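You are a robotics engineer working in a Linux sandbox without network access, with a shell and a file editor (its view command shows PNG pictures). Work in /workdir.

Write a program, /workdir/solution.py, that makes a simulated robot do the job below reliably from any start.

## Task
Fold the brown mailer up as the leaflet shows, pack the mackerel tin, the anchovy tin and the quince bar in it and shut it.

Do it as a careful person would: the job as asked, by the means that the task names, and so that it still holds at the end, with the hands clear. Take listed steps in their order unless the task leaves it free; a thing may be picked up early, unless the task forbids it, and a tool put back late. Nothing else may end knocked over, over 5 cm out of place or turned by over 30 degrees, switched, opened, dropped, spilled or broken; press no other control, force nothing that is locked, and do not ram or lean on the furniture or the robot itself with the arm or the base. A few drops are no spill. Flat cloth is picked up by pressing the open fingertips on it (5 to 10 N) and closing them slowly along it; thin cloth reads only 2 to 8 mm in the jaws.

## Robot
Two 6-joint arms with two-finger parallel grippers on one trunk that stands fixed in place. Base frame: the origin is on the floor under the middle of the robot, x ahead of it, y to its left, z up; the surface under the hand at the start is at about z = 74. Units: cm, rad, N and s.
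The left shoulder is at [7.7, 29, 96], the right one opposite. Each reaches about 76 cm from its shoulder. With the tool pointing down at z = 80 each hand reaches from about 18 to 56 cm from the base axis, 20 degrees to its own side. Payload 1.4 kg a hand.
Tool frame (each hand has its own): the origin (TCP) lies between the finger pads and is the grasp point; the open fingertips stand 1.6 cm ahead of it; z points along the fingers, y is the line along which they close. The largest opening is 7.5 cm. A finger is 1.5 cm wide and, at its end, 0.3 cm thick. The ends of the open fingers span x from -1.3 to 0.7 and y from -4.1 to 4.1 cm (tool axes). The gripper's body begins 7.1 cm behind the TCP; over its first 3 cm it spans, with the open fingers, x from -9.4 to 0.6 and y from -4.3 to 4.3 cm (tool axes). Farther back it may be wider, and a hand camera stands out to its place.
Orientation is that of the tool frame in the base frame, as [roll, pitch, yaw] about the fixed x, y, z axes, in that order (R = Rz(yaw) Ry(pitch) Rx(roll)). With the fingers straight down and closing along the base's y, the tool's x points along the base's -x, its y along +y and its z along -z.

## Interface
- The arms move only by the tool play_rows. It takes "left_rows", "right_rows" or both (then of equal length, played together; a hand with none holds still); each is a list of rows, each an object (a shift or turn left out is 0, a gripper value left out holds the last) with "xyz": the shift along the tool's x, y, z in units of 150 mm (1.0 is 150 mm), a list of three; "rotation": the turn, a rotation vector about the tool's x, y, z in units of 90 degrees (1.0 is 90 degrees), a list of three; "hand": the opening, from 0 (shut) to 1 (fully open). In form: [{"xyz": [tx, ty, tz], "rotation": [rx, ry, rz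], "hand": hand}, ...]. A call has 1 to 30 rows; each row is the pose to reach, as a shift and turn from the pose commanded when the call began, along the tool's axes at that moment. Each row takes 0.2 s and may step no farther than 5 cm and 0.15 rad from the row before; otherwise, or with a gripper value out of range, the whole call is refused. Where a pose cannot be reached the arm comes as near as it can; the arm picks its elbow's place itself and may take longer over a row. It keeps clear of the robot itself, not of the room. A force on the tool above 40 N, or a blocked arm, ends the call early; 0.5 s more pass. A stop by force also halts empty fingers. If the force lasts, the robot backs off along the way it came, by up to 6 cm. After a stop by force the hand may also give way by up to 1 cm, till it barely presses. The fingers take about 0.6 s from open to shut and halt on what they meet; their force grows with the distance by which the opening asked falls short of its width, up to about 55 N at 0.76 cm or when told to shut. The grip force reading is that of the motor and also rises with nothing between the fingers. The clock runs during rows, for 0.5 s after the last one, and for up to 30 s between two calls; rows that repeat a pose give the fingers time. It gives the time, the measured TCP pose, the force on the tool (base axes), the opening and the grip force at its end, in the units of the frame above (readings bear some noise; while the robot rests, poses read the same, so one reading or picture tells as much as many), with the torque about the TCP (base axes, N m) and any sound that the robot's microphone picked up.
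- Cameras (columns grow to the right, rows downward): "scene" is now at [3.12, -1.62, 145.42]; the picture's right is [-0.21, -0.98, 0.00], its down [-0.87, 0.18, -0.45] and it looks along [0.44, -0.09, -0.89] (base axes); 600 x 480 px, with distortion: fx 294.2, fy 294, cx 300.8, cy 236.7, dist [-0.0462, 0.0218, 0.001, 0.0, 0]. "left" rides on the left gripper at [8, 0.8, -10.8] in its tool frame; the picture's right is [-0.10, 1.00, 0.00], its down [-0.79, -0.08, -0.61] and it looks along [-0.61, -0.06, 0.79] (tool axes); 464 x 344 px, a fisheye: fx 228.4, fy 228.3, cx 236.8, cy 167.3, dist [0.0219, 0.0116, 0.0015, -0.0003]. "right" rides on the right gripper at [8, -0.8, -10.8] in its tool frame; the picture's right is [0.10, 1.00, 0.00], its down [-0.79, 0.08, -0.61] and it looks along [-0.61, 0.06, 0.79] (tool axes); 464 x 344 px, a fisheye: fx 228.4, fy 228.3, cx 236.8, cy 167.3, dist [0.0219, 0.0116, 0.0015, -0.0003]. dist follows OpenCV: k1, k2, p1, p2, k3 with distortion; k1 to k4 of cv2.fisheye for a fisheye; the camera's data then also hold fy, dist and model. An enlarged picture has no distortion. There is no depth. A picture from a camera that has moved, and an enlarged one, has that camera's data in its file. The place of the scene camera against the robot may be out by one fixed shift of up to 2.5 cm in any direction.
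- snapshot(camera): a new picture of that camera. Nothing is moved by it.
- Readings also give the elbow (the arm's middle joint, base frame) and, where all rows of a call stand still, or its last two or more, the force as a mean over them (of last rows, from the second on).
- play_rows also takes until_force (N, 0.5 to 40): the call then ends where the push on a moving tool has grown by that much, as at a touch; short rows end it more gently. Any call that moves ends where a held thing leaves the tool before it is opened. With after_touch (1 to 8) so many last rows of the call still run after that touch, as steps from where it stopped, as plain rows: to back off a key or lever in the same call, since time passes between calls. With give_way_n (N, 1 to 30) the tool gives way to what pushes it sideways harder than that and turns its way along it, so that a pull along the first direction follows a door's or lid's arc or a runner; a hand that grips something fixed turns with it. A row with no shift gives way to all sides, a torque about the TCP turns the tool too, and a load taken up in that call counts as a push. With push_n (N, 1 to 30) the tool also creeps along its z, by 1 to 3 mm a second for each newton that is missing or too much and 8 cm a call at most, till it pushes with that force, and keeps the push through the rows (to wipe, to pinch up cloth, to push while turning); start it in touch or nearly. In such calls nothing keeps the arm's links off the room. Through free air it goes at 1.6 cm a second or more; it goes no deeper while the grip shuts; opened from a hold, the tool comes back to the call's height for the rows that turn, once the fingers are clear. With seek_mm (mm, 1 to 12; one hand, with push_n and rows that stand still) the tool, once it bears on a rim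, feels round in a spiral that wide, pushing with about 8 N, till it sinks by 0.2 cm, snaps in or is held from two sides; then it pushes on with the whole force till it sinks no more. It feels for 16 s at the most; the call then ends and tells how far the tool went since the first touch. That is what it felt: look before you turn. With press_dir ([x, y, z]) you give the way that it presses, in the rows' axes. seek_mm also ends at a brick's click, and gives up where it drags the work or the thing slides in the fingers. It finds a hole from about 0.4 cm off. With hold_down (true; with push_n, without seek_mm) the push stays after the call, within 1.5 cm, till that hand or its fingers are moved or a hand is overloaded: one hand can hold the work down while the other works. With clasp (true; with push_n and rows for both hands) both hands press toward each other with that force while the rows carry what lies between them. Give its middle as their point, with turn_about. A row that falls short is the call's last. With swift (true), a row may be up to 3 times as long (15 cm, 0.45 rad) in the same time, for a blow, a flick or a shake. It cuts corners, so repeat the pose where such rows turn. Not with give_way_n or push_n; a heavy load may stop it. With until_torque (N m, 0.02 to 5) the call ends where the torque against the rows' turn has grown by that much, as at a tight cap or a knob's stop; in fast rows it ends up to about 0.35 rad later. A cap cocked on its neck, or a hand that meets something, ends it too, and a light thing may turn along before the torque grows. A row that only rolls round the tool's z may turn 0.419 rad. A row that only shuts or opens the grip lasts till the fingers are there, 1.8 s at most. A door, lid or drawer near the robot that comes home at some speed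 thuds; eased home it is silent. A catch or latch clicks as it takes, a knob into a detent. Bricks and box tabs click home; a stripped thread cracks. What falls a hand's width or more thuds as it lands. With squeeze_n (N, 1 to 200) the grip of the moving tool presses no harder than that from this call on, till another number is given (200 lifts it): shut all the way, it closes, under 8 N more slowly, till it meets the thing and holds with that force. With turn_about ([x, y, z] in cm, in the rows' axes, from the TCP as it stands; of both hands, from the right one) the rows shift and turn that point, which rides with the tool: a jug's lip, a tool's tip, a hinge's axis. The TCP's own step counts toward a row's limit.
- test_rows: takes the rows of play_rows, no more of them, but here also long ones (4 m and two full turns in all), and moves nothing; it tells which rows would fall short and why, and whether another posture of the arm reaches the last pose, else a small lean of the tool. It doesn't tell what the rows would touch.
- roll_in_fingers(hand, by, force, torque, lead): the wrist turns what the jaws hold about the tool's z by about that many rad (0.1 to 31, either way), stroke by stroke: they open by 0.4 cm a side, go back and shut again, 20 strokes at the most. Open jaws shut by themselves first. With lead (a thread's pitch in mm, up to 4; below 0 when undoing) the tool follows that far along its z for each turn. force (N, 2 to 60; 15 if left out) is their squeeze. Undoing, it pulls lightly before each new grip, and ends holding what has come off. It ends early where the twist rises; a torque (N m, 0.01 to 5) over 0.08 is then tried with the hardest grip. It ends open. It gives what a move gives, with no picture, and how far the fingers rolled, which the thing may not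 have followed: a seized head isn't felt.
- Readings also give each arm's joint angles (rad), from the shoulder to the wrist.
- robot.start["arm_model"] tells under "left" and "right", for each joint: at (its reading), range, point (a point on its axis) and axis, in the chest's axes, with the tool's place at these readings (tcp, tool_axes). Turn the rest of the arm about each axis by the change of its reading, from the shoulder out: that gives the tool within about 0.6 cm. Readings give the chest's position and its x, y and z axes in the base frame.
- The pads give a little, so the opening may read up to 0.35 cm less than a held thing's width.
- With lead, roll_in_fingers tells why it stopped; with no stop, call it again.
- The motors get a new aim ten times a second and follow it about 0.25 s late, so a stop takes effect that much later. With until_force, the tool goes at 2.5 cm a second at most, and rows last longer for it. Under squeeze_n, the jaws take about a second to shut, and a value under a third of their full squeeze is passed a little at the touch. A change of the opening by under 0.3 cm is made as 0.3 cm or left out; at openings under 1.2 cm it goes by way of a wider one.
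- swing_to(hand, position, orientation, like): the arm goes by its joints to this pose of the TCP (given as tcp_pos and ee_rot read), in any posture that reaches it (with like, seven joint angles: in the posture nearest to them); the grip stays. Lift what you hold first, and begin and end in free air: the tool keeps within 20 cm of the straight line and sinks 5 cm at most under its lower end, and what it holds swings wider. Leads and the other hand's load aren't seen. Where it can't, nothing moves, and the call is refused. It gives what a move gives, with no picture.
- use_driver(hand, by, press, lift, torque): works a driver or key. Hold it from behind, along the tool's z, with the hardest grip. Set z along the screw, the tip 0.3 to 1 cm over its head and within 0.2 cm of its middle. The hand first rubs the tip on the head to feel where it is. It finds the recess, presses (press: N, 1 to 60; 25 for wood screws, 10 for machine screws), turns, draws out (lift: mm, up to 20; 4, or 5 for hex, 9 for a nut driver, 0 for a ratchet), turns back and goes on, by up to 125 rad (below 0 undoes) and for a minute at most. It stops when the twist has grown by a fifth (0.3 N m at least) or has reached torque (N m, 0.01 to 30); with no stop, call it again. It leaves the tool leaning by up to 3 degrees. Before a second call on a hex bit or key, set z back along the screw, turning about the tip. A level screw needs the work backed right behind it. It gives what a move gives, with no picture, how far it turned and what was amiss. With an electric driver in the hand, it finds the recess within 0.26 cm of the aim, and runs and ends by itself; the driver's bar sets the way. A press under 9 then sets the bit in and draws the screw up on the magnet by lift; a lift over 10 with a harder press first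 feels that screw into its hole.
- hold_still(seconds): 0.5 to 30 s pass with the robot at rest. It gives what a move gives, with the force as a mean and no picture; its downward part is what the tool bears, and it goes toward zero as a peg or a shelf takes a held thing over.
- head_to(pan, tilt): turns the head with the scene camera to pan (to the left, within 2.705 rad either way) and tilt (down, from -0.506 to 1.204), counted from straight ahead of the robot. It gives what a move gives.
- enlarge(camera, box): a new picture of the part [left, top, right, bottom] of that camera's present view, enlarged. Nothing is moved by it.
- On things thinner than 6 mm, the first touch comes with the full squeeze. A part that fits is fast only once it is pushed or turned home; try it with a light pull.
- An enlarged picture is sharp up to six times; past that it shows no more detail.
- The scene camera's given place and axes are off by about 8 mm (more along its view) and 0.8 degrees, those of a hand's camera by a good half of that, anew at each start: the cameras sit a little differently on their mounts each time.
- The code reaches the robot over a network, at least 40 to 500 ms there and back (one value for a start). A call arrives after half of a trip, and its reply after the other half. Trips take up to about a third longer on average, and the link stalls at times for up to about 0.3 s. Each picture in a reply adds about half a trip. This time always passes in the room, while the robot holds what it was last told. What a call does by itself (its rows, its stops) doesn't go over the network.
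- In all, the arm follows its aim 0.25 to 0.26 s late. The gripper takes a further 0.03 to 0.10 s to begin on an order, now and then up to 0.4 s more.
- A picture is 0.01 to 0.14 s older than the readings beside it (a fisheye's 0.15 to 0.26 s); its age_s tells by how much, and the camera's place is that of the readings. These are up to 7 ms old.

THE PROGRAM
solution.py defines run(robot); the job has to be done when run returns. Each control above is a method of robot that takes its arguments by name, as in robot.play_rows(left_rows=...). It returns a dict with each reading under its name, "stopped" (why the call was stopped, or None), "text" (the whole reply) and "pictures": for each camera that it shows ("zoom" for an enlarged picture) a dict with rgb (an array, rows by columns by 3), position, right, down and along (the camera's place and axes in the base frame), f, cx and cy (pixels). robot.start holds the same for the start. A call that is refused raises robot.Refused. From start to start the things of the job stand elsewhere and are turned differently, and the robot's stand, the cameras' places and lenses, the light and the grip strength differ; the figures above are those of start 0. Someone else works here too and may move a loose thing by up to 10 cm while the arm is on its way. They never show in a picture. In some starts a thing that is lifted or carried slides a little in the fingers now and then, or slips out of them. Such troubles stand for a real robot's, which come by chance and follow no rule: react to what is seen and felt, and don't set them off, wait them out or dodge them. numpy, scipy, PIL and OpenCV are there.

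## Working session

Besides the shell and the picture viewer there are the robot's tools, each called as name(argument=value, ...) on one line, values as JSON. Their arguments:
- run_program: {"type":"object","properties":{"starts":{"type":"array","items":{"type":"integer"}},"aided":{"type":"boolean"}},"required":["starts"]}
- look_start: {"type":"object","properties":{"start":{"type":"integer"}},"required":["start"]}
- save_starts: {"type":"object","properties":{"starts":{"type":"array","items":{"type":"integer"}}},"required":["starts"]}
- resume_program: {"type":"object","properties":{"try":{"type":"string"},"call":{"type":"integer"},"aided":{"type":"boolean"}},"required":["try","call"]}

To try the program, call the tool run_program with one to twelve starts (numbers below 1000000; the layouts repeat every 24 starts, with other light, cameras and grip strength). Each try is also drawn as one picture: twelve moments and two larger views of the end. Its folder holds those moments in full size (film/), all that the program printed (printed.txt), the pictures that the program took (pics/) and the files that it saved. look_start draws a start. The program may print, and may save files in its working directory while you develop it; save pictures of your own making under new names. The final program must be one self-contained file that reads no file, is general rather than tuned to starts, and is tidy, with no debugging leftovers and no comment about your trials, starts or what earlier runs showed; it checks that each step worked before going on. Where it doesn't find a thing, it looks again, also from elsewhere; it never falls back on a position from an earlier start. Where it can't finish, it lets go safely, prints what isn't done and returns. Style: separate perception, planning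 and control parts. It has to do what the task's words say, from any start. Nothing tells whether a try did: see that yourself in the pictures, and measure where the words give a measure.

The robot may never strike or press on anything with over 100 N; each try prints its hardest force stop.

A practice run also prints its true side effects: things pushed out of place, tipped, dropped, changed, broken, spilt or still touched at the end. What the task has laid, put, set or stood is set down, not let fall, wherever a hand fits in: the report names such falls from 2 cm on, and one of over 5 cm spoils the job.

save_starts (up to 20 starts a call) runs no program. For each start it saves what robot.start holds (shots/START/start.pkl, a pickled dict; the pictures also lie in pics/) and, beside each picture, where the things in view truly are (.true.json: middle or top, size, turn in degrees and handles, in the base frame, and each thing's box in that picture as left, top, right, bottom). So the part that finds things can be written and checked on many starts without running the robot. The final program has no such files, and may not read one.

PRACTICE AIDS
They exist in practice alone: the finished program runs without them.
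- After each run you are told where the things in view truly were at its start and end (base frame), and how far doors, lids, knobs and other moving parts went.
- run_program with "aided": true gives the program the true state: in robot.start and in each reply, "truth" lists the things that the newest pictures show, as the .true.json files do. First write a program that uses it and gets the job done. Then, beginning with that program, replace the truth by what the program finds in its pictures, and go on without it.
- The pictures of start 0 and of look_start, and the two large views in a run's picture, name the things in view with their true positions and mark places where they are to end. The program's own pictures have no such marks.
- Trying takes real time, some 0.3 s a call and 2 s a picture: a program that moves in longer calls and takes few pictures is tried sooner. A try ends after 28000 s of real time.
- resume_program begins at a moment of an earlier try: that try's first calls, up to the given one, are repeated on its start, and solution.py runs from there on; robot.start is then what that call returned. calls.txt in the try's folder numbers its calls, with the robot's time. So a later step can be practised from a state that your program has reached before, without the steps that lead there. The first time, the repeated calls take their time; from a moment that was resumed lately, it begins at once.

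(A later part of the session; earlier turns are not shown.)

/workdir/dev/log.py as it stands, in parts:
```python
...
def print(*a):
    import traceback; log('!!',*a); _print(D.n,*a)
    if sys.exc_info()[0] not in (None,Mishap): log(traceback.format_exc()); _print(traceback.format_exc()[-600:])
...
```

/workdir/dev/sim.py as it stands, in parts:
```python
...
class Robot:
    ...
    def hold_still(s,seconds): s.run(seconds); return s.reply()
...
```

```bash
cd /workdir && sed -n 420,815p src/3_plan.py
```

```text
               holds=FRONT_WALL)
    yield from plan_lift_off('right', holder)
    yield from plan_rest('right')
    yield Move({'left': [front_wall_aim(pose, angle, 3.5, press) for angle, press in (
        (45, 0), (60, 0), (75, 0), (90, 0), (100, 3), (80, 0), (58, 0))]}, holds=FRONT_WALL)


def plan_fold_front_wall(pose):
    """Grips the wall deeper and presses it over until its ears bend back."""
    def at(angle, press=2.0):
        drawn = ramp(angle, 70, 130) * np.append(PRESSING_POSE[:2] - pose[:2], wrap(PRESSING_POSE[2] - pose[2]))
        return front_wall_aim(pose + drawn, angle, press=press)

    yield Move({'left': [front_wall_aim(pose, 56, radius, 0, opening) for radius, opening in (
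        (3.8, 1.9), (3.8, 1.9), (2.8, 1.9), (2.8, 0))]}, wait=3, holds=FRONT_WALL)
    yield Move({'left': [at(angle) for angle in (70, 85, 100, 115, 130, 138)]})
    yield Move({'left': [at(145, 12), at(150, 18), at(154, 23)]}, step=0.7, wait=3)
    yield Move({'left': [at(140), at(120, 0), at(100, 0), at(85)]}, holds=FRONT_WALL)


def front_grip(frame, angle, radius=3.2, press=0.0, opening=None, lean=26):
    """The far hand's hold on the standing front wall, leaning away from the other hand."""
    c, s = cos_sin(angle)
    return frame.aim((-3.3, -6.4 - radius * c, CARD / 2 + radius * s), turned(x=90 - angle) @ leaning(lean, 180, 180),
                     (0, 0, -press), opening)


def plan_grip_front(hand, frame, mailer, upright=90, press=0, lean=26, radius=3.2, opening=3.8):
    """Takes the front wall as it stands and brings it to the angle `upright`, with the base on the table."""
    def at(height, width):
        return front_grip(frame.tilted(mailer['tilt']), mailer['front'], height, 0, width, lean)

    yield Move({hand: [at(12, 4.4), at(8, 4.4), at(5.2, 4.4), at(radius, opening)]}, step=3)
    yield Move({hand: [at(radius, 0)]}, wait=4, squeeze=FULL_SQUEEZE, holds=FRONT_WALL)
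    yield Move({hand: [front_grip(frame, upright, radius, press, 0, lean)]}, step=1.5, holds=FRONT_WALL)


def plan_slide_box(hand, aim, pose, goal):
    """Slides the mailer by the wall that a hand holds."""
    frame = Frame(pose)
    point, rotation = frame.local(aim.point), frame.axes.T @ aim.rotation
    poses = np.linspace(pose, (*goal[:2], pose[2] + wrap(goal[2] - pose[2])), 7)
    aims = [Frame(p).aim(point + 0.2 * UP, rotation, tool_point=aim.tool_point) for p in poses]
    yield Move({hand: aims + [aims[-1].but(force=-3 * UP)]}, turn=6, holds=FRONT_WALL)


def back_wall_aim(frame, angle, radius, push=0.0, press=0.0):
    """The right hand's shut fingers on the outside of the back wall, or of the lid beyond it."""
    c, s = cos_sin(angle)
    return frame.aim((1.5, 6.4 + radius * c + 0.4 * s, CARD / 2 + radius * s - 0.2 * c),
                     leaning(np.interp(angle, (90, 150), (45, 8)), 90, 0), (0, -push * s, push * c - press), 0)


def plan_reach_under_lid(pose):
    frame = Frame(pose)
    under = [frame.aim((1.5, y, z), leaning(45, 90, 0), opening=0) for y, z in ((34.4, 7), (33.4, 1), (29.4, 1))]
    yield Move({'right': under + [back_wall_aim(frame, 14, 21)]}, step=3)


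def base_finger(frame, y=-2.1, z=CARD, press=0, tilt=35):
    """The left hand's shut fingers on the base, leaning out of the way of the back wall."""
    return frame.aim((1.5, y, z), leaning(tilt, -90, 0), (0, 0, -press))


def plan_hold_base(pose, tilt):
    yield from plan_press('left', base_finger(Frame(pose), press=9, tilt=tilt), 8.6)
    yield Move({'left': [base_finger(Frame(pose), press=press) for press in (9, 9, 17)]}, turn=5)


def plan_fold_back_wall(pose, angle, attempt, holder):
    frame = Frame(pose)

    def at(*args):
        return back_wall_aim(frame, *args)

    if angle < 40:
        yield Move({'right': [at(a, 21, 0.5) for a in range(25, 80, 10)] + [at(80, 15, 1)]}, step=3)
    else:
        yield Move({'right': [at(angle - 25, 16), at(angle - 15, 11)]}, step=4)
    yield Move({'right': [at(85, 9, 2), at(90, 5.2, 3), at(105, 5.2, 4), at(120, 5.2, 4), at(135, 5.2, 5), at(138, 5.2, 5, 5)]})
    yield Move({'left': [holder.slack()] + [base_finger(frame, y, z) for y, z in ((-3, 1.5), (-6.5, 7.5), (-21, 8))]}, step=3)
    yield Move({'right': [at(145, 5.2, 4, 10), at(155, 5.2, 4, 12), at(165, 5.2, 4, 19 + 3 * attempt)]},
               step=0.6, wait=3, firm=True)
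    yield Move({'right': [at(150, 5.2, 3), at(135, 5.2, 2), at(120, 5.2, 1), at(100, 5.2), at(80, 5.2), at(35, 14)]}, step=1.5)


# ---- The ears and the side walls

END = {'front': -1, 'back': 1}
WALLS = tuple(END)


def base_hold(frame):
    return frame.aim((-4.5, -1.5, CARD), turned(x=20) @ leaning(15, 180, -100), (0, 0, -15))


def plan_fold_ear(frame, end, wall):
    """Shut fingers push an ear round until it lies against its wall, which stands at the angle `wall`."""
    sign = END[end]
    postures = {'back': ((35, 35, 27, 27), (0, -15, -65, -90), (260, 240, 215, 205)),
                'front': ((15, 18, 20, 14), (0, -20, -45, 0), (195, 210, 215, 190))}[end]

    def at(angle, push=0.0, z=2.6, radius=4.2):
        c, s = cos_sin(angle)
        hinge = np.array([10, sign * (6.4 + 2.6 * cos_sin(wall)[0]), z])
        outside = np.array([s, sign * c, 0])
        rotation = leaning(*(np.interp(angle, (0, 45, 110, 170), values) for values in postures))
        return frame.aim(hinge + radius * np.array([c, -sign * s, 0]) + 0.5 * outside, rotation, -push * outside, 0)

    yield Move({frame.near: [at(0, z=12, radius=9), at(-55).drawn_back(7), at(-55)]}, step=3)
    yield Move({frame.near: [at(angle, 1.5) for angle in np.linspace(-25, 175, 11)]})
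    yield Move({frame.near: [at(angle) for angle in (150, 125, 100, 75)] + [at(60, z=8, radius=7)]}, step=2.5)


def plan_right_wall(frame, end, wall):
    """The fingers' slanted edges stroke an ear down by its top, which sets the ear's wall upright."""
    def at(angle, press=0.0, pull=0.0, above=0.0):
        c, s = cos_sin(angle)
        y = 6.4 + 5.9 * c - 3.3 * s
        opening = min(FULL_OPENING, y + 0.3)
        return frame.aim((10.6, END[end] * (y - opening / 2 - 0.2), 5.9 * s + 3.3 * c + above), leaning(45, 0, 180),
                         (0, -END[end] * pull, -press), opening, (-2.7, 0, -0.55))

    yield Move({frame.near: [at(wall, above=4), at(wall, above=1.5)]}, step=3, wait=1)
    yield Move({frame.near: [at(wall, 4)]}, step=0.6)
    yield Move({frame.near: [at(angle, 5, 1) for angle in np.linspace(wall, 95, 7)[1:]]})
    yield Move({frame.near: [at(97, pull=1), at(97, above=2), at(95, above=5)]}, step=1.5)
    yield Move({frame.near: [side_aim(frame, 28, 11, 40, back=5)]}, step=3)


def side_aim(frame, x, z, tilt, force=(0, 0), opening=0.0, pad=0.0, back=22.0, y=-1.0):
    """At a side wall, leaning outward by `tilt` and away from the lid by `back`. The place is that of
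    the outer fingertip if `pad` is -1, of the inner one if it is 1."""
    return frame.aim((x, y, z), turned(y=tilt) @ leaning(back, -90, -90), (force[0], 0, force[1]), opening,
                     finger(pad * opening / 2))


def raising_aim(frame, angle):
    """Under the unbent side. At first its edge rests on the fingers' flank; later their tip bears on it."""
    (c, s), (flank_c, flank_s) = cos_sin(angle), cos_sin(max(angle, 44))
    depth, tilt, back = (np.interp(angle, (45, 80), ends) for ends in ((2.7, 3.3), (58, 45), (5, 22)))
    return side_aim(frame, 10.33 + 13.2 * c - depth * flank_c + 0.35 * flank_s,
                    0.15 + 13.2 * s - depth * flank_s - 0.35 * flank_c, tilt, (-1.5 * s, 1.5 * c), back=back)


def plan_lift_side(frame):
    """The far hand tilts the box by its front wall; the near one slips under the flat side and bends it
    up so far that its edge stays clear of the table."""
    grip, corner = front_grip(frame, 88), frame.point(-23, 6.4)
    tilt = frame.axes @ turned(x=-7) @ turned(y=-7) @ frame.axes.T
    tilted = grip.but(point=corner + tilt @ (grip.point - corner), rotation=tilt @ grip.rotation, force=2 * UP)
    yield Move({frame.near: [side_aim(frame, 28, 11, 40, back=5)]}, step=4)
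    yield Move({frame.far: [grip, tilted]}, step=1, holds=FRONT_WALL)
    yield Move({frame.near: [side_aim(frame, x, 1.1, 58, back=5, y=-2.5) for x in (27, 20.3)]}, step=3)
    yield Move({frame.far: [grip, front_grip(frame, 90, press=12)]}, step=1, holds=FRONT_WALL)
    yield Move({frame.near: [raising_aim(frame, angle) for angle in (15, 28, 40, 18)]
                + [side_aim(frame, 27, 3, 55, back=5), side_aim(frame, 27, 12, 40, back=5)]})


def plan_turn_side_over(frame):
    """Raises the outer wall and bends the inner one over the ears."""
    def braced(force):
        return front_grip(frame, 90).but(force=frame.axes @ (force, 0, -15))

    def over(angle, push):
        c, s = cos_sin(angle)
        radius = np.interp(angle, (45, 90), (3.1, 5.4))
        return side_aim(frame, 10.33 - radius * s + 0.35 * c, 6.45 + radius * c + 0.2 * s, 45 - angle / 6,
                        (-push * c - s, -push * s), np.interp(angle, (20, 60, 90), (0, 6, 6.6)), 1)

    yield Move({frame.near: [side_aim(frame, x, z, tilt, back=5) for x, z, tilt in ((28, 11, 40), (27, 1, 58), (21, 1, 58))],
                frame.far: [braced(0)]}, step=3)
    yield Move({frame.near: [raising_aim(frame, angle) for angle in range(15, 91, 15)]})
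    yield Move({frame.near: [over(0, 4), over(15, 7), over(30, 6)], frame.far: [braced(5)]}, step=1)
    yield Move({frame.near: [over(angle, 7 - angle / 30) for angle in (45, 60, 75, 90)], frame.far: [braced(0)]}, step=1)


def plan_regain_side(frame, outer):
    """For a side that has sprung back half rolled: the outer finger pushes the outer wall upright again."""
    def at(angle, push=0.0):
        c, s = cos_sin(angle)
        return side_aim(frame, 10.48 + 4.8 * c, max(4.8 * s, 0.5), np.interp(angle, (60, 90), (56, 42)),
                        (-push * s, push * c), FULL_OPENING, -1, np.interp(angle, (45, 80), (5, 22)))

    start = at(outer - 20)
    yield Move({frame.near: [start.drawn_back(9).shifted(5 * UP, FULL_OPENING), start.shifted(frame.axes @ (5, 0, 1)), start],
                frame.far: [front_grip(frame, 90, press=15)]}, step=3)
    yield Move({frame.near: [at(angle, 3.5) for angle in np.linspace(outer, 90, 5)]}, step=1, insist=7)


def plan_roll_side_down(frame):
    """Rolls the inner wall down between the two fingers."""
    def down(angle):
        c, s = cos_sin(angle)
        tilt = np.interp(angle, (0, 70), (30, 0))
        opening = (4.9 * c + 0.85 + 0.1 * s) / cos_sin(tilt)[0]
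        return side_aim(frame, 10.48, 6.4 - 4.9 * s - opening * cos_sin(tilt)[1], tilt,
                        (-2, -np.interp(angle, (0, 55, 75), (4, 2.5, 7))), opening, -1)

    yield Move({frame.near: [down(angle) for angle in (0, 15, 30, 42, 52, 60)]}, step=0.5, turn=3)
    yield Move({frame.near: [down(angle) for angle in (66, 70, 74, 78, 82, 86)]}, wait=1)


def plan_lock_side(frame, squeeze):
    """Squeezes the double wall low down until its tabs are over the slots, and rubs them down into these."""
    def shut(z, press):
        return side_aim(frame, 10, z, 0, (-1, -press))

    def loose(z, lift=0):
        return side_aim(frame, 10.48, z, 0, (-1.5, lift), 1.6, -1)

    yield Move({frame.near: [shut(1.8, 0)]}, wait=6, squeeze=squeeze, holds=('double wall', 0.65, 2.5))
    yield Move({frame.near: [shut(1.3, 16), shut(1, 26)]}, step=0.7, wait=2, firm=True)
    yield Move({frame.near: [shut(1.3, 0), loose(1.3), loose(1.3), loose(2.2, 3)]}, step=0.7)


def plan_leave_side(frame):
    """Opens wide, for a side that has not locked springs out against the fingers."""
    aim = side_aim(frame, 10.5, 2.5, 0, opening=FULL_OPENING)
    yield Move({frame.near: [aim] * 4 + [aim.drawn_back(10)]}, squeeze=FULL_SQUEEZE)


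def ridge_aim(frame, press, y=0.0):
    """The fingers' slanted edges on a rolled side's top."""
    return frame.aim((10, y, 6.7), leaning(45, 0, 180), (0, 0, -press), 0, (-2.2, 0, -0.05))


def plan_press_ridge(frame):
    aim = ridge_aim(frame, 25)
    yield Move({frame.near: [aim.shifted(5 * UP, 0), aim.shifted(1.5 * UP)]}, step=4)
    yield Move({frame.near: [aim]}, step=0.7, wait=2, firm=True)
    yield from plan_lift_off(frame.near, aim)


# ---- The lid

PINCHING_LID = leaning(60, 0, 182)
LID_AND_WING = ('lid with its wing', 0.38, 1.6)
LID_ON_FINGER, LID_FOR_TUCKING = 77, 52
LID_HINGE = np.array([0, 6.4, 6.45])
FLAP_LEVER = 4.7


def wing_aim(frame, angle, push=0.0, radius=3.7, height=4.85, opening=None, lid=0.0):
    """The front finger on the outside of a wing, that high up the lid; the other finger passes behind the lid."""
    c, s = cos_sin(angle)
    along, outside, swung = np.array([c, -s, 0]), np.array([s, c, 0]), turned(x=lid)
    if opening is None:
        opening = np.interp(angle, (0, 60, 100, 150), (0, 6, 6, 4))
    rotation = turned(z=np.interp(angle, (40, 120), (-20, 0))) @ leaning(60, 0, np.interp(angle, (60, 140), (205, 182)))
    return frame.aim(LID_HINGE + (9.2, 0, 0) + swung @ (height * UP + radius * along + 0.3 * outside), swung @ rotation,
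                     push * swung @ (0.2 * along - outside), opening, finger(-opening / 2))


def plan_hold_packed_box(frame):
    """The far hand holds the front wall by its top, above the goods."""
    yield from plan_grip_front(frame.far, frame, Mailer(front=90), press=15, radius=4.2, opening=2.4)


def plan_fold_wing(frame, wing):
    """Pushes a wing round from the angle at which it stands, and squeezes it flat against the lid."""
    def at(angle, push=0.0, **kwargs):
        return wing_aim(frame, angle, push * (wing < 15 or angle > wing + 20), **kwargs)

    yield Move({frame.near: [at(0, radius=11, height=8.5), at(-25, radius=9, height=6.5), at(-35, radius=4.7)]}, step=3)
    for angles, push, most in (((-5, 10, 25, 40), 4.5, 11), ((60,), 4.2, 7), ((80,), 4, 7), ((100, 115, 130, 145), 3.5, 7)):
        yield Move({frame.near: [at(angle, push) for angle in angles]}, step=1, insist=most)
    yield Move({frame.near: [at(160, radius=3.3, opening=1.9), at(180, radius=2.5, opening=0)]}, wait=15, squeeze=30,
               holds=LID_AND_WING)


def plan_leave_wing(frame):
    yield Move({frame.near: [wing_aim(frame, angle, radius=radius, opening=opening) for angle, radius, opening in (
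        (160, 3, 2.3), (140, 3.7, 4.5), (120, 4, 6.8), (85, 5, 6.8), (45, 9, 6.8))]}, step=0.8, squeeze=FULL_SQUEEZE)


def plan_take_lid(frame):
    """Moves the right hand's hold on the lid and its flattened wing farther from the hinge."""
    yield Move({'right': [wing_aim(frame, angle, 0, radius, height, opening) for angle, radius, height, opening in (
        (160, 3, 4.85, 2.3), (135, 3.8, 4.85, 4.5), (135, 3.8, 8.85, 4.5), (160, 3.5, 8.35, 1.9), (180, 3.3, 8.15, 0))]},
               step=1, wait=4, squeeze=FULL_SQUEEZE, holds=LID_AND_WING)
    yield Move({'right': [lid_hold(frame, 0)]})
    yield from plan_let_go('left', front_grip(frame, 90, 4.2), 2, 6)


def plan_retake_lid(frame, lid):
    """Takes a lid that has sprung back ajar, while the left fingers stand beside the box as a stop."""
    stop = frame.aim((-11.2, -1.5, 3), leaning(52, 180, 180), opening=0)
    yield Move({'left': [stop.drawn_back(8, 0), stop.shifted(frame.axes @ (-2, 0, 0)), stop]}, step=3)
    beside = wing_aim(frame, 80, 0, 3.4, 9.5, 6, lid)
    yield Move({'right': [beside.drawn_back(8, 6), beside]}, step=3)
    yield Move({'right': [wing_aim(frame, angle, push, 3.6, height, opening, lid) for angle, push, height, opening in (
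        (135, 2.5, 9, 4.5), (160, 2.5, 8.5, 1.9), (180, 0, 8.3, 0))], 'left': [stop.but(force=frame.axes @ (1.5, 0, 0))]},
               step=1, wait=4, squeeze=FULL_SQUEEZE, holds=LID_AND_WING)
    yield Move({'left': [stop, stop.drawn_back(9)], 'right': [lid_hold(frame, lid)]})


def lid_hold(frame, angle, press=8.0, brace=0.0, opening=None, x=6.2, through=0.0):
    """The right hand's hold on the lid. It presses `through` the place that far from the hinge."""
    c, s = cos_sin(angle)
    return frame.aim((x, 6.4 - through * s, 6.45 + through * c), turned(x=angle) @ PINCHING_LID, (0, -brace, -press),
                     opening, FINGERTIP - (7.9 - through) * PINCHING_LID.T @ UP)


def swung_out(angle, along, outward=0.0):
    """From a hinge to a point on a panel that has swung so far from upright toward the front."""
    return turned(x=angle) @ (0, outward, along)


def swing_of(offset):
    """The angle and the radius of such a point."""
    return heading_of((offset[2], -offset[1])), math.hypot(*offset[1:])


def place_on_flap(frame, lid, point):
    """The flap's angle if a fingertip at this point bears on it, and the fingertip's lever."""
    angle, lever = swing_of(frame.local(point) - LID_HINGE - swung_out(lid, 12.44))
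    return wrap(angle - lid), lever


def flap_aim(frame, lid, flap, push=0.0, lever=FLAP_LEVER, gap=0.0, x=-1.5):
    """The left hand's shut fingers on the outside of the tuck flap, pushing a little toward its edge."""
    point = LID_HINGE + (x, 0, 0) + swung_out(lid, 12.44) + swung_out(lid + flap, lever, 0.45 + gap)
    return frame.aim(point, turned(x=np.interp(lid + flap, (135, 189), (0, 35))) @ leaning(50, 180, 180),
                     push * swung_out(lid + flap, 0.25, -1), 0)


def lid_top_aim(frame, hand, along, lid, press=0.0):
    c, s = cos_sin(lid)
    x, toward, camera = (-3, 180, 250) if hand == 'left' else (5, 0, -70)
    return frame.aim((x, 6.4 - along * s, 6.7 + along * c), leaning(35, toward, camera), (0, 0, -press), 0)


def plan_lower_lid(frame, lid):
    """Bends the lid down until the finger under it rests on the side wall."""
    yield Move({'left': [flap_aim(frame, 60, 0, gap=3, x=-20)]}, step=3)
    yield Move({'right': [lid_hold(frame, angle, 7) for angle in range(10, 71, 10) if angle > lid]
                + [lid_hold(frame, LID_ON_FINGER, 8, through=6)]}, holds=LID_AND_WING)


def plan_reach_flap(frame, lid, flap):
    yield Move({'left': [flap_aim(frame, lid, flap - 15, gap=3), flap_aim(frame, lid, flap - 5, gap=0.5)]}, step=3)


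def plan_push_flap(frame, lid, flap, lever, push, holder):
    """One step on from the angle `flap`, making up for a lever that has grown or shrunk."""
    yield Move({'left': [flap_aim(frame, lid, flap + 15, push, np.clip(2 * FLAP_LEVER - lever, 3.8, 5.6))],
                'right': [holder.but(force=holder.force + frame.axes @ (0, -flap / 25, 0))]}, step=1)


def plan_leave_flap(frame, lid, flap):
    yield Move({'left': [flap_aim(frame, lid, angle, gap=gap) for angle, gap in np.linspace((flap, 0), (10, 1.5), 5)]})


def plan_raise_lid(frame):
    """So far that the flap's edge clears the front wall."""
    yield Move({'right': [lid_hold(frame, 65, 5), lid_hold(frame, 50, 5), lid_hold(frame, 50, 7)],
                'left': [flap_aim(frame, lid, 10, gap=1.5) for lid in (65, 50)]}, holds=LID_AND_WING)


def plan_tuck_flap(frame, push):
    """Keeps the flap folded past the square while the lid comes down, until its edge is inside."""
    lids = (56, 62, 68, 74)
    yield Move({'left': [flap_aim(frame, LID_FOR_TUCKING + 2, 120, push, 4)]}, step=1)
    yield Move({'left': [flap_aim(frame, lid, 118, push, lever) for lid, lever in zip(lids, (3.7, 3.5, 3.3, 3.3))],
                'right': [lid_hold(frame, lid, 8, 5) for lid in lids]}, step=1)


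def plan_press_lid_home(frame):
    """The left hand holds the box down by its hinge while the right one slips out and presses the lid shut."""
    holding, front = lid_top_aim(frame, 'left', 1.8, 75, 10), lid_top_aim(frame, 'right', 10, 75)
    yield Move({'left': [flap_aim(frame, 73, 100, lever=3), flap_aim(frame, 73, 98, lever=3, gap=2),
                         flap_aim(frame, 65, 50, lever=3, gap=2), lid_top_aim(frame, 'left', 10, 75).shifted(3 * UP)],
                'right': [lid_hold(frame, 74, 5)]})
    yield from plan_press('left', holding, 2.5)
    yield Move({'right': [lid_hold(frame, 72, 0)] + [lid_hold(frame, 72, 0, opening=1.5)] * 2 + [lid_hold(frame, 72, 0, x=15)],
                'left': [holding.but(force=frame.axes @ (-3, 0, -10))]}, squeeze=FULL_SQUEEZE)
    yield Move({'right': [front.shifted(frame.axes @ (10, 0, 4), 0), front.shifted(3 * UP)]}, step=3)
    yield Move({'right': [lid_top_aim(frame, 'right', 10, lid, press) for lid, press in ((75, 2), (83, 5), (91, 12))],
                'left': [lid_top_aim(frame, 'left', 1.8, 90, 4)]}, step=1, wait=2)
    yield from plan_lift_off('left', lid_top_aim(frame, 'left', 1.8, 90))
    yield from plan_lift_off('right', lid_top_aim(frame, 'right', 10, 90))


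def plan_push_lid_down(frame, lid):
    """For a lid whose flap is inside already."""
    yield from plan_press('right', lid_top_aim(frame, 'right', 10, lid, 3), 4)
    yield Move({'right': [lid_top_aim(frame, 'right', 10, 91, 12)]}, step=1, wait=2)
    yield from plan_lift_off('right', lid_top_aim(frame, 'right', 10, 90))


def side_view_aim(frame):
    """From here the left hand's camera shows the lid against the table."""
    return frame.aim((-19, -1, 24), leaning(40, 180, 180), opening=FULL_OPENING)
```

```bash
cd /workdir && grep -n -i "stop" runs/091_start73/calls.txt | cut -c1-260 | head; grep -n -i "stop" runs/091_start81/calls.txt | cut -c1-260 | head; sed -n 60,66p runs/091_start73/calls.txt | cut -c1-400; ls runs/091_start73/pics | head -80 | tr '\n' ' '; cat dev/log.py; cat dev/res
```

```text
60 65.1 s swing_to
61 65.4 s enlarge
62 67.5 s snapshot
63 68.3 s snapshot
64 68.8 s enlarge
65 69.5 s snapshot
66 70.0 s enlarge
000_left.json 000_left.png 000_right.json 000_right.png 000_scene.json 000_scene.png 004_scene.json 004_scene.png 005_scene.json 005_scene.png 006_zoom.json 006_zoom.png 008_left.json 008_left.png 011_left.json 011_left.png 013_left.json 013_left.png 015_left.json 015_left.png 018_left.json 018_left.png 020_left.json 020_left.png 022_left.json 022_left.png 025_left.json 025_left.png 027_left.json 027_left.png 029_left.json 029_left.png 032_left.json 032_left.png 034_left.json 034_left.png 036_left.json 036_left.png 040_right.json 040_right.png 042_right.json 042_right.png 045_right.json 045_right.png 047_right.json 047_right.png 049_right.json 049_right.png 052_right.json 052_right.png 054_right.json 054_right.png 056_right.json 056_right.png 059_right.json 059_right.png 061_right.json 061_right.png 063_right.json 063_right.png 066_right.json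 066_right.png 068_right.json 068_right.png 070_zoom.json 070_zoom.png 071_scene.json 071_scene.png 072_scene.json 072_scene.png 073_zoom.json 073_zoom.png 074_scene.json 074_scene.png 075_zoom.json 075_zoom.png 076_scene.json 076_scene.png 077_left.json 077_left.png 

# ---------------- development add-on: logging, checkpoints, oracle
import pickle, os, sys, time, copy
np.set_printoptions(precision=2, suppress=True, linewidth=200)
TRUE={'front':'front wall','back':'back wall','lid':'lid','flap':'tuck flap'}
for s_ in SIDE: TRUE.update({s_+' front ear':s_+' front ear',s_+' back ear':s_+' back ear',s_+' wing':s_+' lid wing',s_+' outer':s_+' outer wall',s_+' top':s_+' wall top',s_+' inner':s_+' inner wall'})
AB={n:{'front':'F','back':'B','lid':'Ld','flap':'Tk'}.get(n) or ''.join(w[0] for w in n.split()) for n in TRUE}
class D: T={}; n=0; last={}; out=None; looks=0; film=None; job=None; noise=0.; rng=np.random.default_rng(0); pic=None; tag=''
def vs(v,n=1): return ','.join(f'{x:.{n}f}' for x in v)
def log(*a):
    if D.out is None: D.out=open('log.txt','w')
    D.out.write(' '.join(map(str,a))+'\n'); D.out.flush()
_print=print
def print(*a):
    import traceback; log('!!',*a); _print(D.n,*a)
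    if sys.exc_info()[0] not in (None,Mishap): log(traceback.format_exc()); _print(traceback.format_exc()[-600:])
def is_local(arms): return getattr(type(arms.robot),'local',0)
def keep(r):
    for t in r.get('truth') or []: D.T[t['name'].replace('brown mailer ','')]=t
def true_mailer():
    if 'brown mailer' not in D.T: return None
    t=D.T['brown mailer']; return Mailer({n:D.T[k]['now']-t['tilt']*(n=='back' and D.T[k]['now']<50) for n,k in TRUE.items() if k in D.T},x=t['centre'][0],y=t['centre'][1],yaw=t['yaw'],tilt=t['tilt'],z=t['centre'][2]-74.15)
def changes(m,last):
    s=''
    if m is None: return s
    now=np.array([m['x'],m['y'],m['z'],m['yaw']/4,m['tilt']/4])
    if abs(now-last.get('box',0)).max()>.29: last['box']=now; s+=f"box {vs(now[:2])},{m['yaw']:.0f} "+(f"z{m['z']:.1f} t{m['tilt']:.0f} " if abs(m['tilt'])>1 else '')
    for n,a in AB.items():
        if abs(m[n]-last.get(n,0))>2.5: last[n]=m[n]; s+=f"{a}={m[n]:.0f} "
    return s
_call,_play,_look,_achieve,_picture=Arms.call,Arms.play,Job.look,Job.achieve,Eyes.picture
def call(self,name,**k):
    D.n+=1; r=_call(self,name,**k); keep(r)
    if r.get('heard'): log('   heard',r['heard'])
    if r.get('stopped'): log('   stop',r['stopped'][:90])
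    if 'out of reach' in r['text']: log('   ',[l for l in r['text'].split('\n') if 'out of reach' in l][0][:220])
    if name in('snapshot','enlarge') and not is_local(self): D.pic=r['pictures']['zoom' if name=='enlarge' else k['camera']]
    return r
def state(arms,tag,hands=()):
    m=true_mailer(); s=f'{D.n} {tag} '+changes(m,D.last); m=m or (D.job and D.job.mailer)
    for g in GOODS:
        if g.name in D.T:
            t=D.T[g.name]; now=np.array([*t['centre'],t['yaw']/8,t['tilt']/8])
            if abs(now-D.last.get(g,0)).max()>.5: D.last[g]=now; s+=f"{g.name[0]}:{vs(now[:3]-(0,0,74))},{t['yaw']:.0f}"+(f" t{t['tilt']} " if t['tilt']>2 else ' ')
    for h in hands if m else ():
        fr=Frame(m.pose); a=arms.aims[h]; p,R=arms.errors[h].true_pose(arms.joints(h)); p=p+R@a.tool_point
        s+=f"|{h[0]} {vs(fr.local(p))}"
        if np.linalg.norm(p-a.point)>.6: s+=f" d{vs(fr.axes.T@(p-a.point))}"
        s+=f" w{arms.opening(h)} " if .02<arms.opening(h)<7.3 else ' '
    if is_local(arms):
        s+='  '+arms.robot.touched()
        if D.film: arms.robot.view(f'{D.n} {tag}'[:30],**D.film)
    log(s)
def run_(self,*plans):
    for plan in plans:
        for i,move in enumerate(plan):
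            try: self.play(move)
            finally: state(self,f"{getattr(plan,'__name__','plan_move')[5:]}{i}",move.paths)
def record(kind,arms,**k):
    if is_local(arms): return
    os.makedirs('rec',exist_ok=True); p=dict(D.pic); p['rgb']=cv2.imencode('.png',np.asarray(p['rgb']))[1]
    pickle.dump(dict(k,pic=p,truth=copy.deepcopy(D.T),joints={h:arms.joints(h) for h in SIDE},opening={h:arms.opening(h) for h in SIDE},read={h:arms.read_pose(h) for h in SIDE},
                     errors={h:e.__dict__ for h,e in arms.errors.items()},correction=D.job.eyes.correction,tag=D.tag),open(f'rec/{D.n:04d}_{kind}.pkl','wb'))
D.skip=None; D.until=None; D.ckdir='rec'
class Done(BaseException): pass
def achieve(self,what,*a,**k):
    if D.skip and what!=D.skip: return
    if D.until and D.until in what and not D.skip: raise Done
    D.skip=None; D.job=self; D.tag=what; A=self.arms; log(f"== {what} (call {D.n}, {A.readings['clock']:.0f}s)"); os.makedirs(D.ckdir,exist_ok=True)
    pickle.dump(dict(n=D.n,T=D.T,mailer=self.mailer and dict(self.mailer),places={g.name:p for g,p in self.places.items()},errors={h:e.__dict__ for h,e in A.errors.items()},commanded=A.commanded,sim=is_local(A) and A.robot,
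          aims={h:x.__dict__ for h,x in A.aims.items()},correction=self.eyes.correction,table=self.eyes.table and self.eyes.table.__dict__,readings={k:v for k,v in A.readings.items() if k!='pictures'},what=what),open(f"{D.ckdir}/ck{what.replace(' ','_') if is_local(A) else D.n}.pkl",'wb'))
    return _achieve(self,what,*a,**k)
def resume(robot,path):
    d=pickle.load(open(path,'rb')); robot=robot or d['sim']
    class R: start=d['readings']
    job=D.job=Job(R()); A=job.arms; A.robot=robot; D.n=d['n']; D.T=d['T']; job.mailer=Mailer(d['mailer']); job.places={g:d['places'][g.name] for g in GOODS if g.name in d['places']}
    A.errors={h:ArmErrors(**e) for h,e in d['errors'].items()}; A.commanded=d['commanded']; A.aims={h:Aim(**x) for h,x in d['aims'].items()}; job.eyes.correction=d['correction']; D.skip=d['what']; job.eyes.table=TableTop(**(d.get('table') or dict(x=58,y=0,yaw=0))); job.in_box={MACKEREL:(-3.9,0,0)}
    if not is_local(A): job.eyes.wide=job.eyes.picture('snapshot',camera='scene')
    job.stand_ready=lambda:None; log(changes(true_mailer(),D.last))
    return job
Arms.call,Arms.run,Job.achieve=call,run_,achieve
_follow,_near,_find_good,_find_blank,_calibrate=Eyes.follow_mailer,Eyes.good_near,Eyes.find_good,Eyes.find_blank,Eyes.calibrate
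def true_place(g): t=D.T[g.name]; return np.array([*t['centre'][:2],t['yaw']])
def seen(m,unsure):
    t=true_mailer(); ks=[k for k in ('x','y','yaw',*unsure) if not t or abs(wrap(m[k]-t[k]))>dict(x=.8,y=.8,yaw=2,back=3).get(k,7)]
    if ks: log('   seen',*[f"{AB.get(k,k)}={m[k]:.{int(len(k)<2)}f}" for k in ks])
def follow(self,guesses,unsure):
    if D.oracle:
        self.arms.call('snapshot'); t=true_mailer()
        return guesses[0].but({k:t[k]+D.noise*D.rng.normal()*dict(x=.15,y=.15,yaw=.5,back=1).get(k,2) for k in ('x','y','yaw',*unsure)})
    try: m=guesses[0]; m=_follow(self,guesses,unsure); seen(m,unsure); return m
    finally: record('mailer',self.arms,expected=dict(guesses[0]),unsure=unsure,found=dict(m))
_lid=Eyes.follow_lid
def follow_lid(self,m):
    if D.oracle: return follow(self,[m],('lid','flap'))
    f=_lid(self,m); log('   side view',vs([f['lid'],f['flap']])); return f
_hand_view=Eyes.hand_view
def hand_view(self,hand):
    v=_hand_view(self,hand)
    if D.tag=='shut the lid': record('lid',self.arms,place=v[0].place,expected=dict(D.job.mailer))
    return v
Eyes.follow_lid,Eyes.hand_view=follow_lid,hand_view
def near(self,good,place,hand=None,floor=0.):
    if is_local(self.arms):
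        self.arms.call('snapshot'); p=true_place(good); return p if math.dist(p[:2],place[:2])<12 else None
    p=_near(self,good,place,hand,floor); record('good',self.arms,good=good.name,near=place,hand=hand,floor=floor,found=p)
    if p is not None and good.name in D.T:
        e=p-true_place(good); e[2]=wrap(2*e[2])/2
        if hand or abs(e/(1,1,10)).max()>.6: log('   good',good.name[0],hand,'err',vs(e))
    elif hand or floor: log('   good',good.name[0],hand,None if p is None else vs(p))
    return p
def calibrate(self):
    m=_calibrate(self); log('   cal',vs(m.pose,2),true_mailer() and vs(true_mailer().pose,2),*[vs(np.degrees(e.offsets))+' '+vs(e.shift) for e in self.arms.errors.values()],vs(self.correction),vs(self.table.__dict__.values())); return m
Eyes.follow_mailer,Eyes.good_near,Eyes.calibrate=follow,near,calibrate
D.oracle='fit_mailer' not in globals()
def go_local():
    global LID_AND_WING
    D.oracle=True; LID_AND_WING=('lid with its wing',.29,1.6)
    Eyes.find_good=lambda s,g:true_place(g); Eyes.find_blank=Eyes.calibrate=lambda s:setattr(s,'table',TableTop(58,-16,0)) or true_mailer(); Eyes.turn_head=lambda s,pan=0:None
_ppf=plan_push_flap
def plan_push_flap(frame,lid,flap,lever,push,holder):
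    log(f'   servo L{lid:.0f} T{flap:.0f} r{lever:.1f} F{push:.1f}'); yield from _ppf(frame,lid,flap,lever,push,holder)
#!/bin/bash
# dev/res RUN CALL [until words] : build solution.py that resumes from that checkpoint
cd /workdir; printf "def run(robot):\n    D.until='$3'\n    try: resume(robot,'/workdir/runs/$1/rec/ck$2.pkl').carry_out()\n    except Done: pass\n" > tmp/res.py; src/b.sh dev/log.py tmp/res.py $4
```

View /workdir/runs/091_start73/film.png

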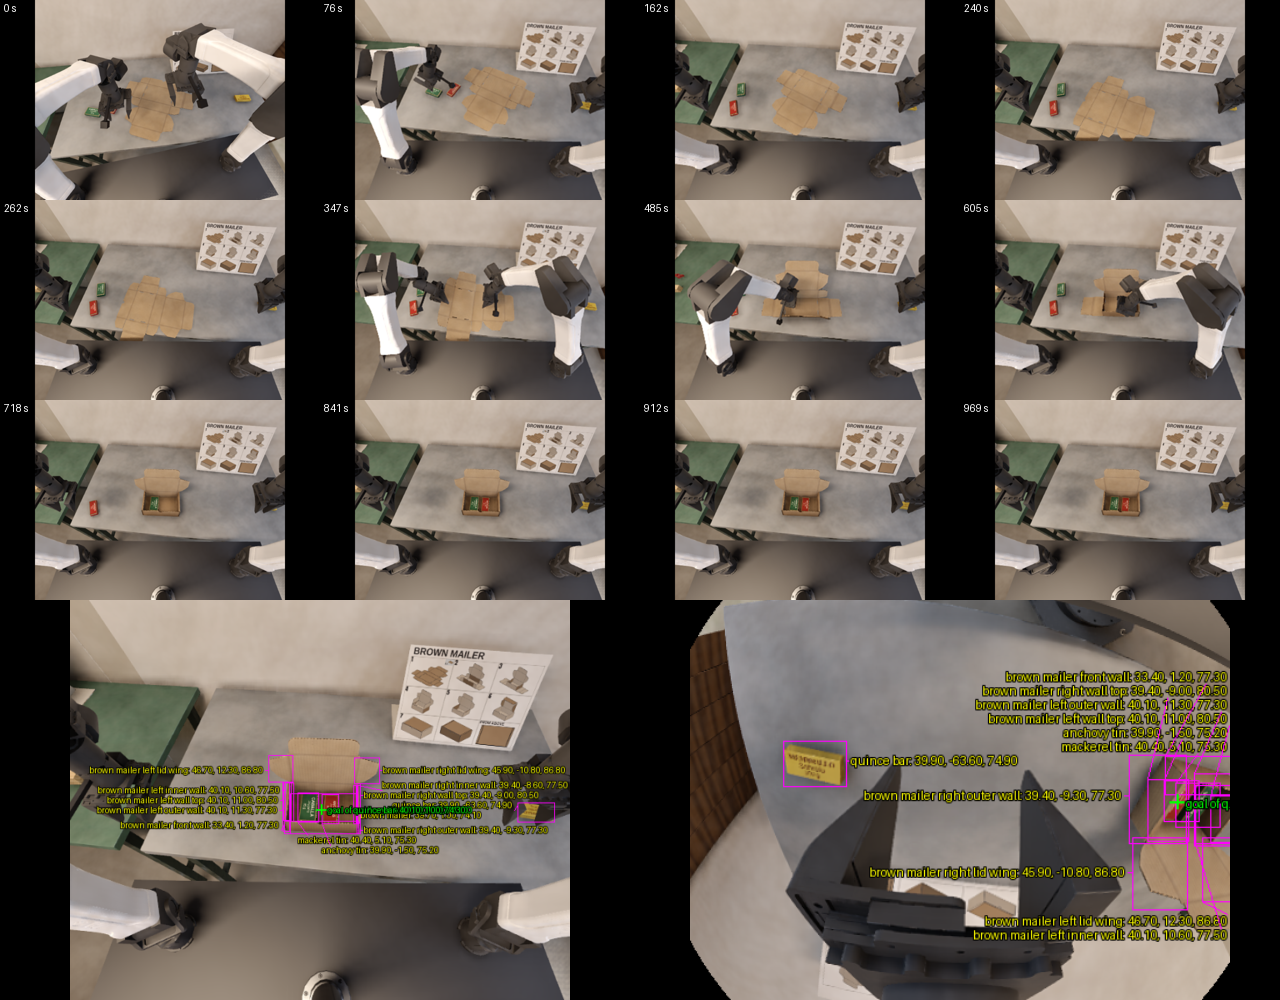

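```bash
cd /workdir && for s in 73 81; do echo == $s; awk 'NR>60 && NR<330 {printf "%s:%s:%s ", $1,int($2),substr($4,1,2)}' runs/091_start$s/calls.txt | fold -w 4000; echo; done
```

```text
== 73
61:65:en 62:67:sn 63:68:sn 64:68:en 65:69:sn 66:70:en 67:70:sn 68:71:sn 69:71:sn 70:72:en 71:75:pl 72:76:sn 73:79:pl 74:79:sn 75:81:pl 76:82:pl 77:88:pl 78:89:pl 79:93:pl 80:95:pl 81:97:pl 82:99:pl 83:101:pl 84:101:en 85:101:sn 86:102:en 87:103:sn 88:103:en 89:104:sn 90:104:sn 91:105:sn 92:105:en 93:108:pl 94:108:sn 95:112:pl 96:112:sn 97:114:pl 98:116:pl 99:121:pl 100:123:pl 101:127:pl 102:129:pl 103:131:pl 104:133:pl 105:134:pl 106:135:en 107:135:sn 108:136:en 109:136:sn 110:137:en 111:138:sn 112:138:sn 113:139:sn 114:139:en 115:143:pl 116:146:pl 117:148:pl 118:150:pl 119:152:pl 120:154:pl 121:155:sw 122:157:pl 123:159:pl 124:160:pl 125:162:sw 126:162:en 127:163:sn 128:163:en 129:164:sn 130:164:en 131:165:sn 132:165:sn 133:166:sn 134:167:en 135:170:pl 136:173:pl 137:175:pl 138:177:pl 139:180:pl 140:180:sn 141:181:en 142:181:sn 143:182:en 144:182:sn 145:183:en 146:184:sn 147:184:sn 148:184:sn 149:185:en 150:189:pl 151:191:pl 152:194:pl 153:196:pl 154:199:pl 155:199:sn 156:200:en 157:201:sn 158:201:en 159:202:sn 160:202:en 161:203:sn 162:203:sn 163:204:sn 164:204:en 165:208:pl 166:210:pl 167:214:pl 168:216:pl 169:219:pl 170:219:sn 171:220:en 172:221:sn 173:221:en 174:222:sn 175:223:en 176:223:sn 177:224:sn 178:224:sn 179:225:en 180:228:pl 181:230:pl 182:234:pl 183:236:pl 184:239:pl 185:239:sn 186:240:en 187:241:sn 188:241:en 189:242:sn 190:242:en 191:243:sn 192:243:sn 193:244:sn 194:244:en 195:248:pl 196:249:pl 197:252:pl 198:255:pl 199:258:pl 200:258:sn 201:259:en 202:259:sn 203:260:en 204:260:sn 205:261:en 206:261:sn 207:262:sn 208:262:sn 209:263:en 210:266:pl 211:268:pl 212:271:pl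 213:273:pl 214:275:pl 215:276:sn 216:276:en 217:277:sn 218:277:en 219:278:sn 220:278:en 221:279:sn 222:280:sn 223:280:sn 224:281:en 225:284:pl 226:289:pl 227:291:pl 228:292:pl 229:295:pl 230:298:pl 231:299:pl 232:302:pl 233:305:pl 234:307:pl 235:309:pl 236:310:pl 237:312:sw 238:314:pl 239:316:pl 240:318:pl 241:319:sw 242:319:en 243:324:pl 244:328:pl 245:330:pl 246:331:pl 247:334:pl 248:337:pl 249:338:pl 250:341:pl 251:344:pl 252:347:pl 253:350:pl 254:353:pl 255:354:en 256:357:pl 257:360:pl 258:365:pl 259:368:pl 260:369:en 261:372:pl 262:372:en 263:377:pl 264:379:pl 265:381:pl 266:383:pl 267:385:pl 268:386:en 269:390:pl 270:394:pl 271:397:pl 272:401:pl 273:406:pl 274:409:pl 275:409:en 276:413:pl 277:415:pl 278:416:pl 279:420:pl 280:423:pl 281:426:pl 282:426:en 283:432:pl 284:434:pl 285:435:pl 286:437:pl 287:440:pl 288:443:pl 289:444:en 290:448:pl 291:451:pl 292:455:pl 293:460:pl 294:462:pl 295:466:pl 296:469:pl 297:472:pl 298:474:pl 299:477:pl 300:480:pl 301:480:en 302:484:pl 303:488:pl 304:492:pl 305:496:pl 306:499:pl 307:502:pl 308:506:pl 309:508:pl 310:511:pl 311:514:pl 312:516:pl 313:516:en 314:521:pl 315:523:pl 316:525:pl 317:525:en 318:528:pl 319:531:pl 320:533:pl 321:536:pl 322:540:pl 323:542:pl 324:542:en 325:547:pl 326:549:pl 327:551:pl 328:553:pl 329:556:pl 
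== 81
61:59:en 62:62:sn 63:62:sn 64:62:en 65:63:sn 66:63:en 67:64:sn 68:64:en 69:67:pl 70:67:sn 71:71:pl 72:71:sn 73:72:pl 74:74:pl 75:79:pl 76:81:pl 77:85:pl 78:87:pl 79:89:pl 80:90:pl 81:92:pl 82:92:en 83:93:sn 84:93:en 85:94:sn 86:94:en 87:95:sn 88:95:en 89:99:pl 90:103:pl 91:106:pl 92:109:pl 93:112:pl 94:112:en 95:113:sn 96:113:en 97:114:sn 98:114:en 99:115:sn 100:115:en 101:119:pl 102:123:pl 103:126:pl 104:129:pl 105:132:pl 106:132:en 107:133:sn 108:133:en 109:134:sn 110:134:en 111:134:sn 112:135:en 113:139:pl 114:143:pl 115:146:pl 116:147:sw 117:149:pl 118:150:pl 119:152:pl 120:153:sw 121:153:en 122:154:sn 123:154:en 124:155:sn 125:155:en 126:156:sn 127:156:en 128:160:pl 129:164:pl 130:167:pl 131:169:pl 132:173:pl 133:173:en 134:174:sn 135:174:en 136:174:sn 137:175:en 138:175:sn 139:176:en 140:180:pl 141:183:pl 142:187:pl 143:189:pl 144:193:pl 145:193:en 146:193:sn 147:193:en 148:194:sn 149:194:en 150:195:sn 151:195:en 152:200:pl 153:203:pl 154:206:pl 155:209:pl 156:212:pl 157:212:en 158:213:sn 159:213:en 160:214:sn 161:214:en 162:214:sn 163:215:en 164:219:pl 165:223:pl 166:226:pl 167:228:pl 168:232:pl 169:232:en 170:232:sn 171:233:en 172:233:sn 173:233:en 174:234:sn 175:234:en 176:238:pl 177:242:pl 178:245:pl 179:247:pl 180:251:pl 181:251:en 182:251:sn 183:252:en 184:252:sn 185:253:en 186:253:sn 187:253:en 188:257:pl 189:257:sn 190:258:pl 191:258:sn 192:259:pl 193:260:sn 194:261:sw 195:262:pl 196:264:pl 197:266:pl 198:267:sw 199:267:en 200:268:sn 201:268:en 202:269:sn 203:269:en 204:269:sn 205:270:en 206:273:pl 207:273:sn 208:277:pl 209:277:sn 210:278:pl 211:279:pl 212:285:pl 213:287:pl 214:290:pl 215:292:pl 216:294:pl 217:296:pl 218:298:pl 219:298:en 220:298:sn 221:299:en 222:299:sn 223:300:en 224:300:sn 225:300:en 226:304:pl 227:307:pl 228:310:pl 229:312:pl 230:314:pl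 231:314:sn 232:315:en 233:315:sn 234:316:en 235:316:sn 236:317:en 237:317:sn 238:317:en 239:321:pl 240:323:pl 241:327:pl 242:329:pl 243:331:pl 244:332:sn 245:332:en 246:333:sn 247:333:en 248:333:sn 249:334:en 250:334:sn 251:335:en 252:338:pl 253:342:pl 254:345:pl 255:346:pl 256:348:pl 257:351:pl 258:353:pl 259:356:pl 260:358:pl 261:361:pl 262:364:pl 263:367:pl 264:368:en 265:371:pl 266:374:pl 267:378:pl 268:382:pl 269:382:en 270:385:pl 271:385:en 272:390:pl 273:392:pl 274:393:pl 275:395:pl 276:398:pl 277:398:en 278:402:pl 279:406:pl 280:408:pl 281:413:pl 282:418:pl 283:420:pl 284:420:en 285:424:pl 286:426:pl 287:428:pl 288:431:pl 289:434:pl 290:436:pl 291:437:en 292:442:pl 293:444:pl 294:445:pl 295:447:pl 296:450:pl 297:453:pl 298:453:en 299:457:pl 300:460:pl 301:464:pl 302:468:pl 303:471:pl 304:474:pl 305:478:pl 306:480:pl 307:483:pl 308:486:pl 309:488:pl 310:488:en 311:492:pl 312:495:pl 313:499:pl 314:503:pl 315:506:pl 316:509:pl 317:513:pl 318:515:pl 319:518:pl 320:521:pl 321:523:pl 322:523:en 323:529:pl 324:531:pl 325:533:pl 326:533:en 327:535:pl 328:538:pl 329:540:pl 
```

View /workdir/runs/091_start81/film.png

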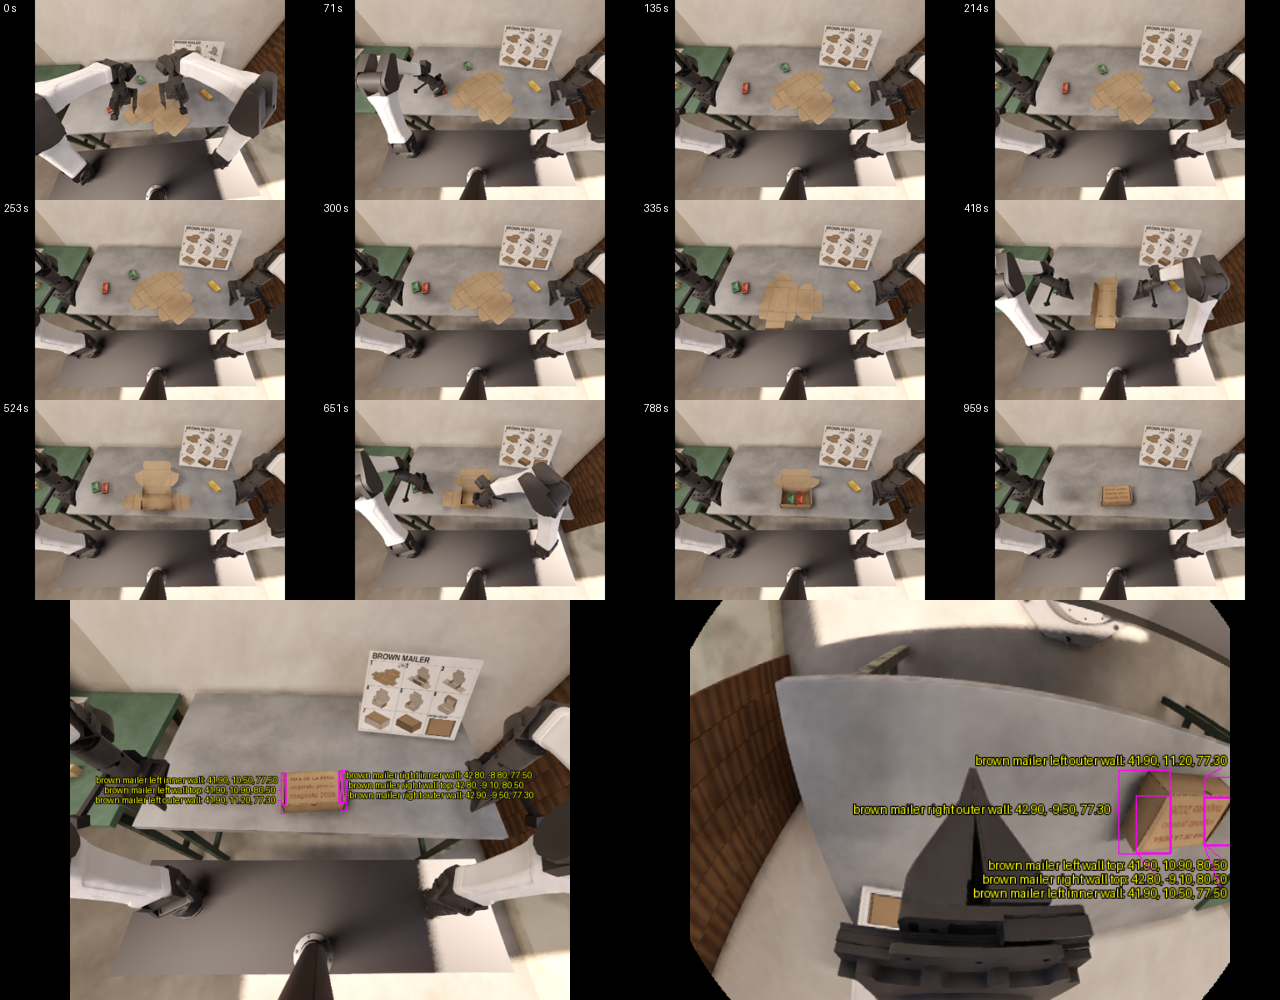

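```bash
cd /workdir && cat > tmp/peek.py <<'EOF'
def run(robot):
    s=robot.start
    for k in ('stopped','left_tcp_pos','left_ee_rot','left_force','left_ft_torque','left_joint angles','right_tcp_pos','right_force','right_joint angles'): print(k,s.get(k))
    r=robot.hold_still(seconds=1); print(r['left_force'])
EOF
cp tmp/peek.py solution.py
```

```text
(no output)
```

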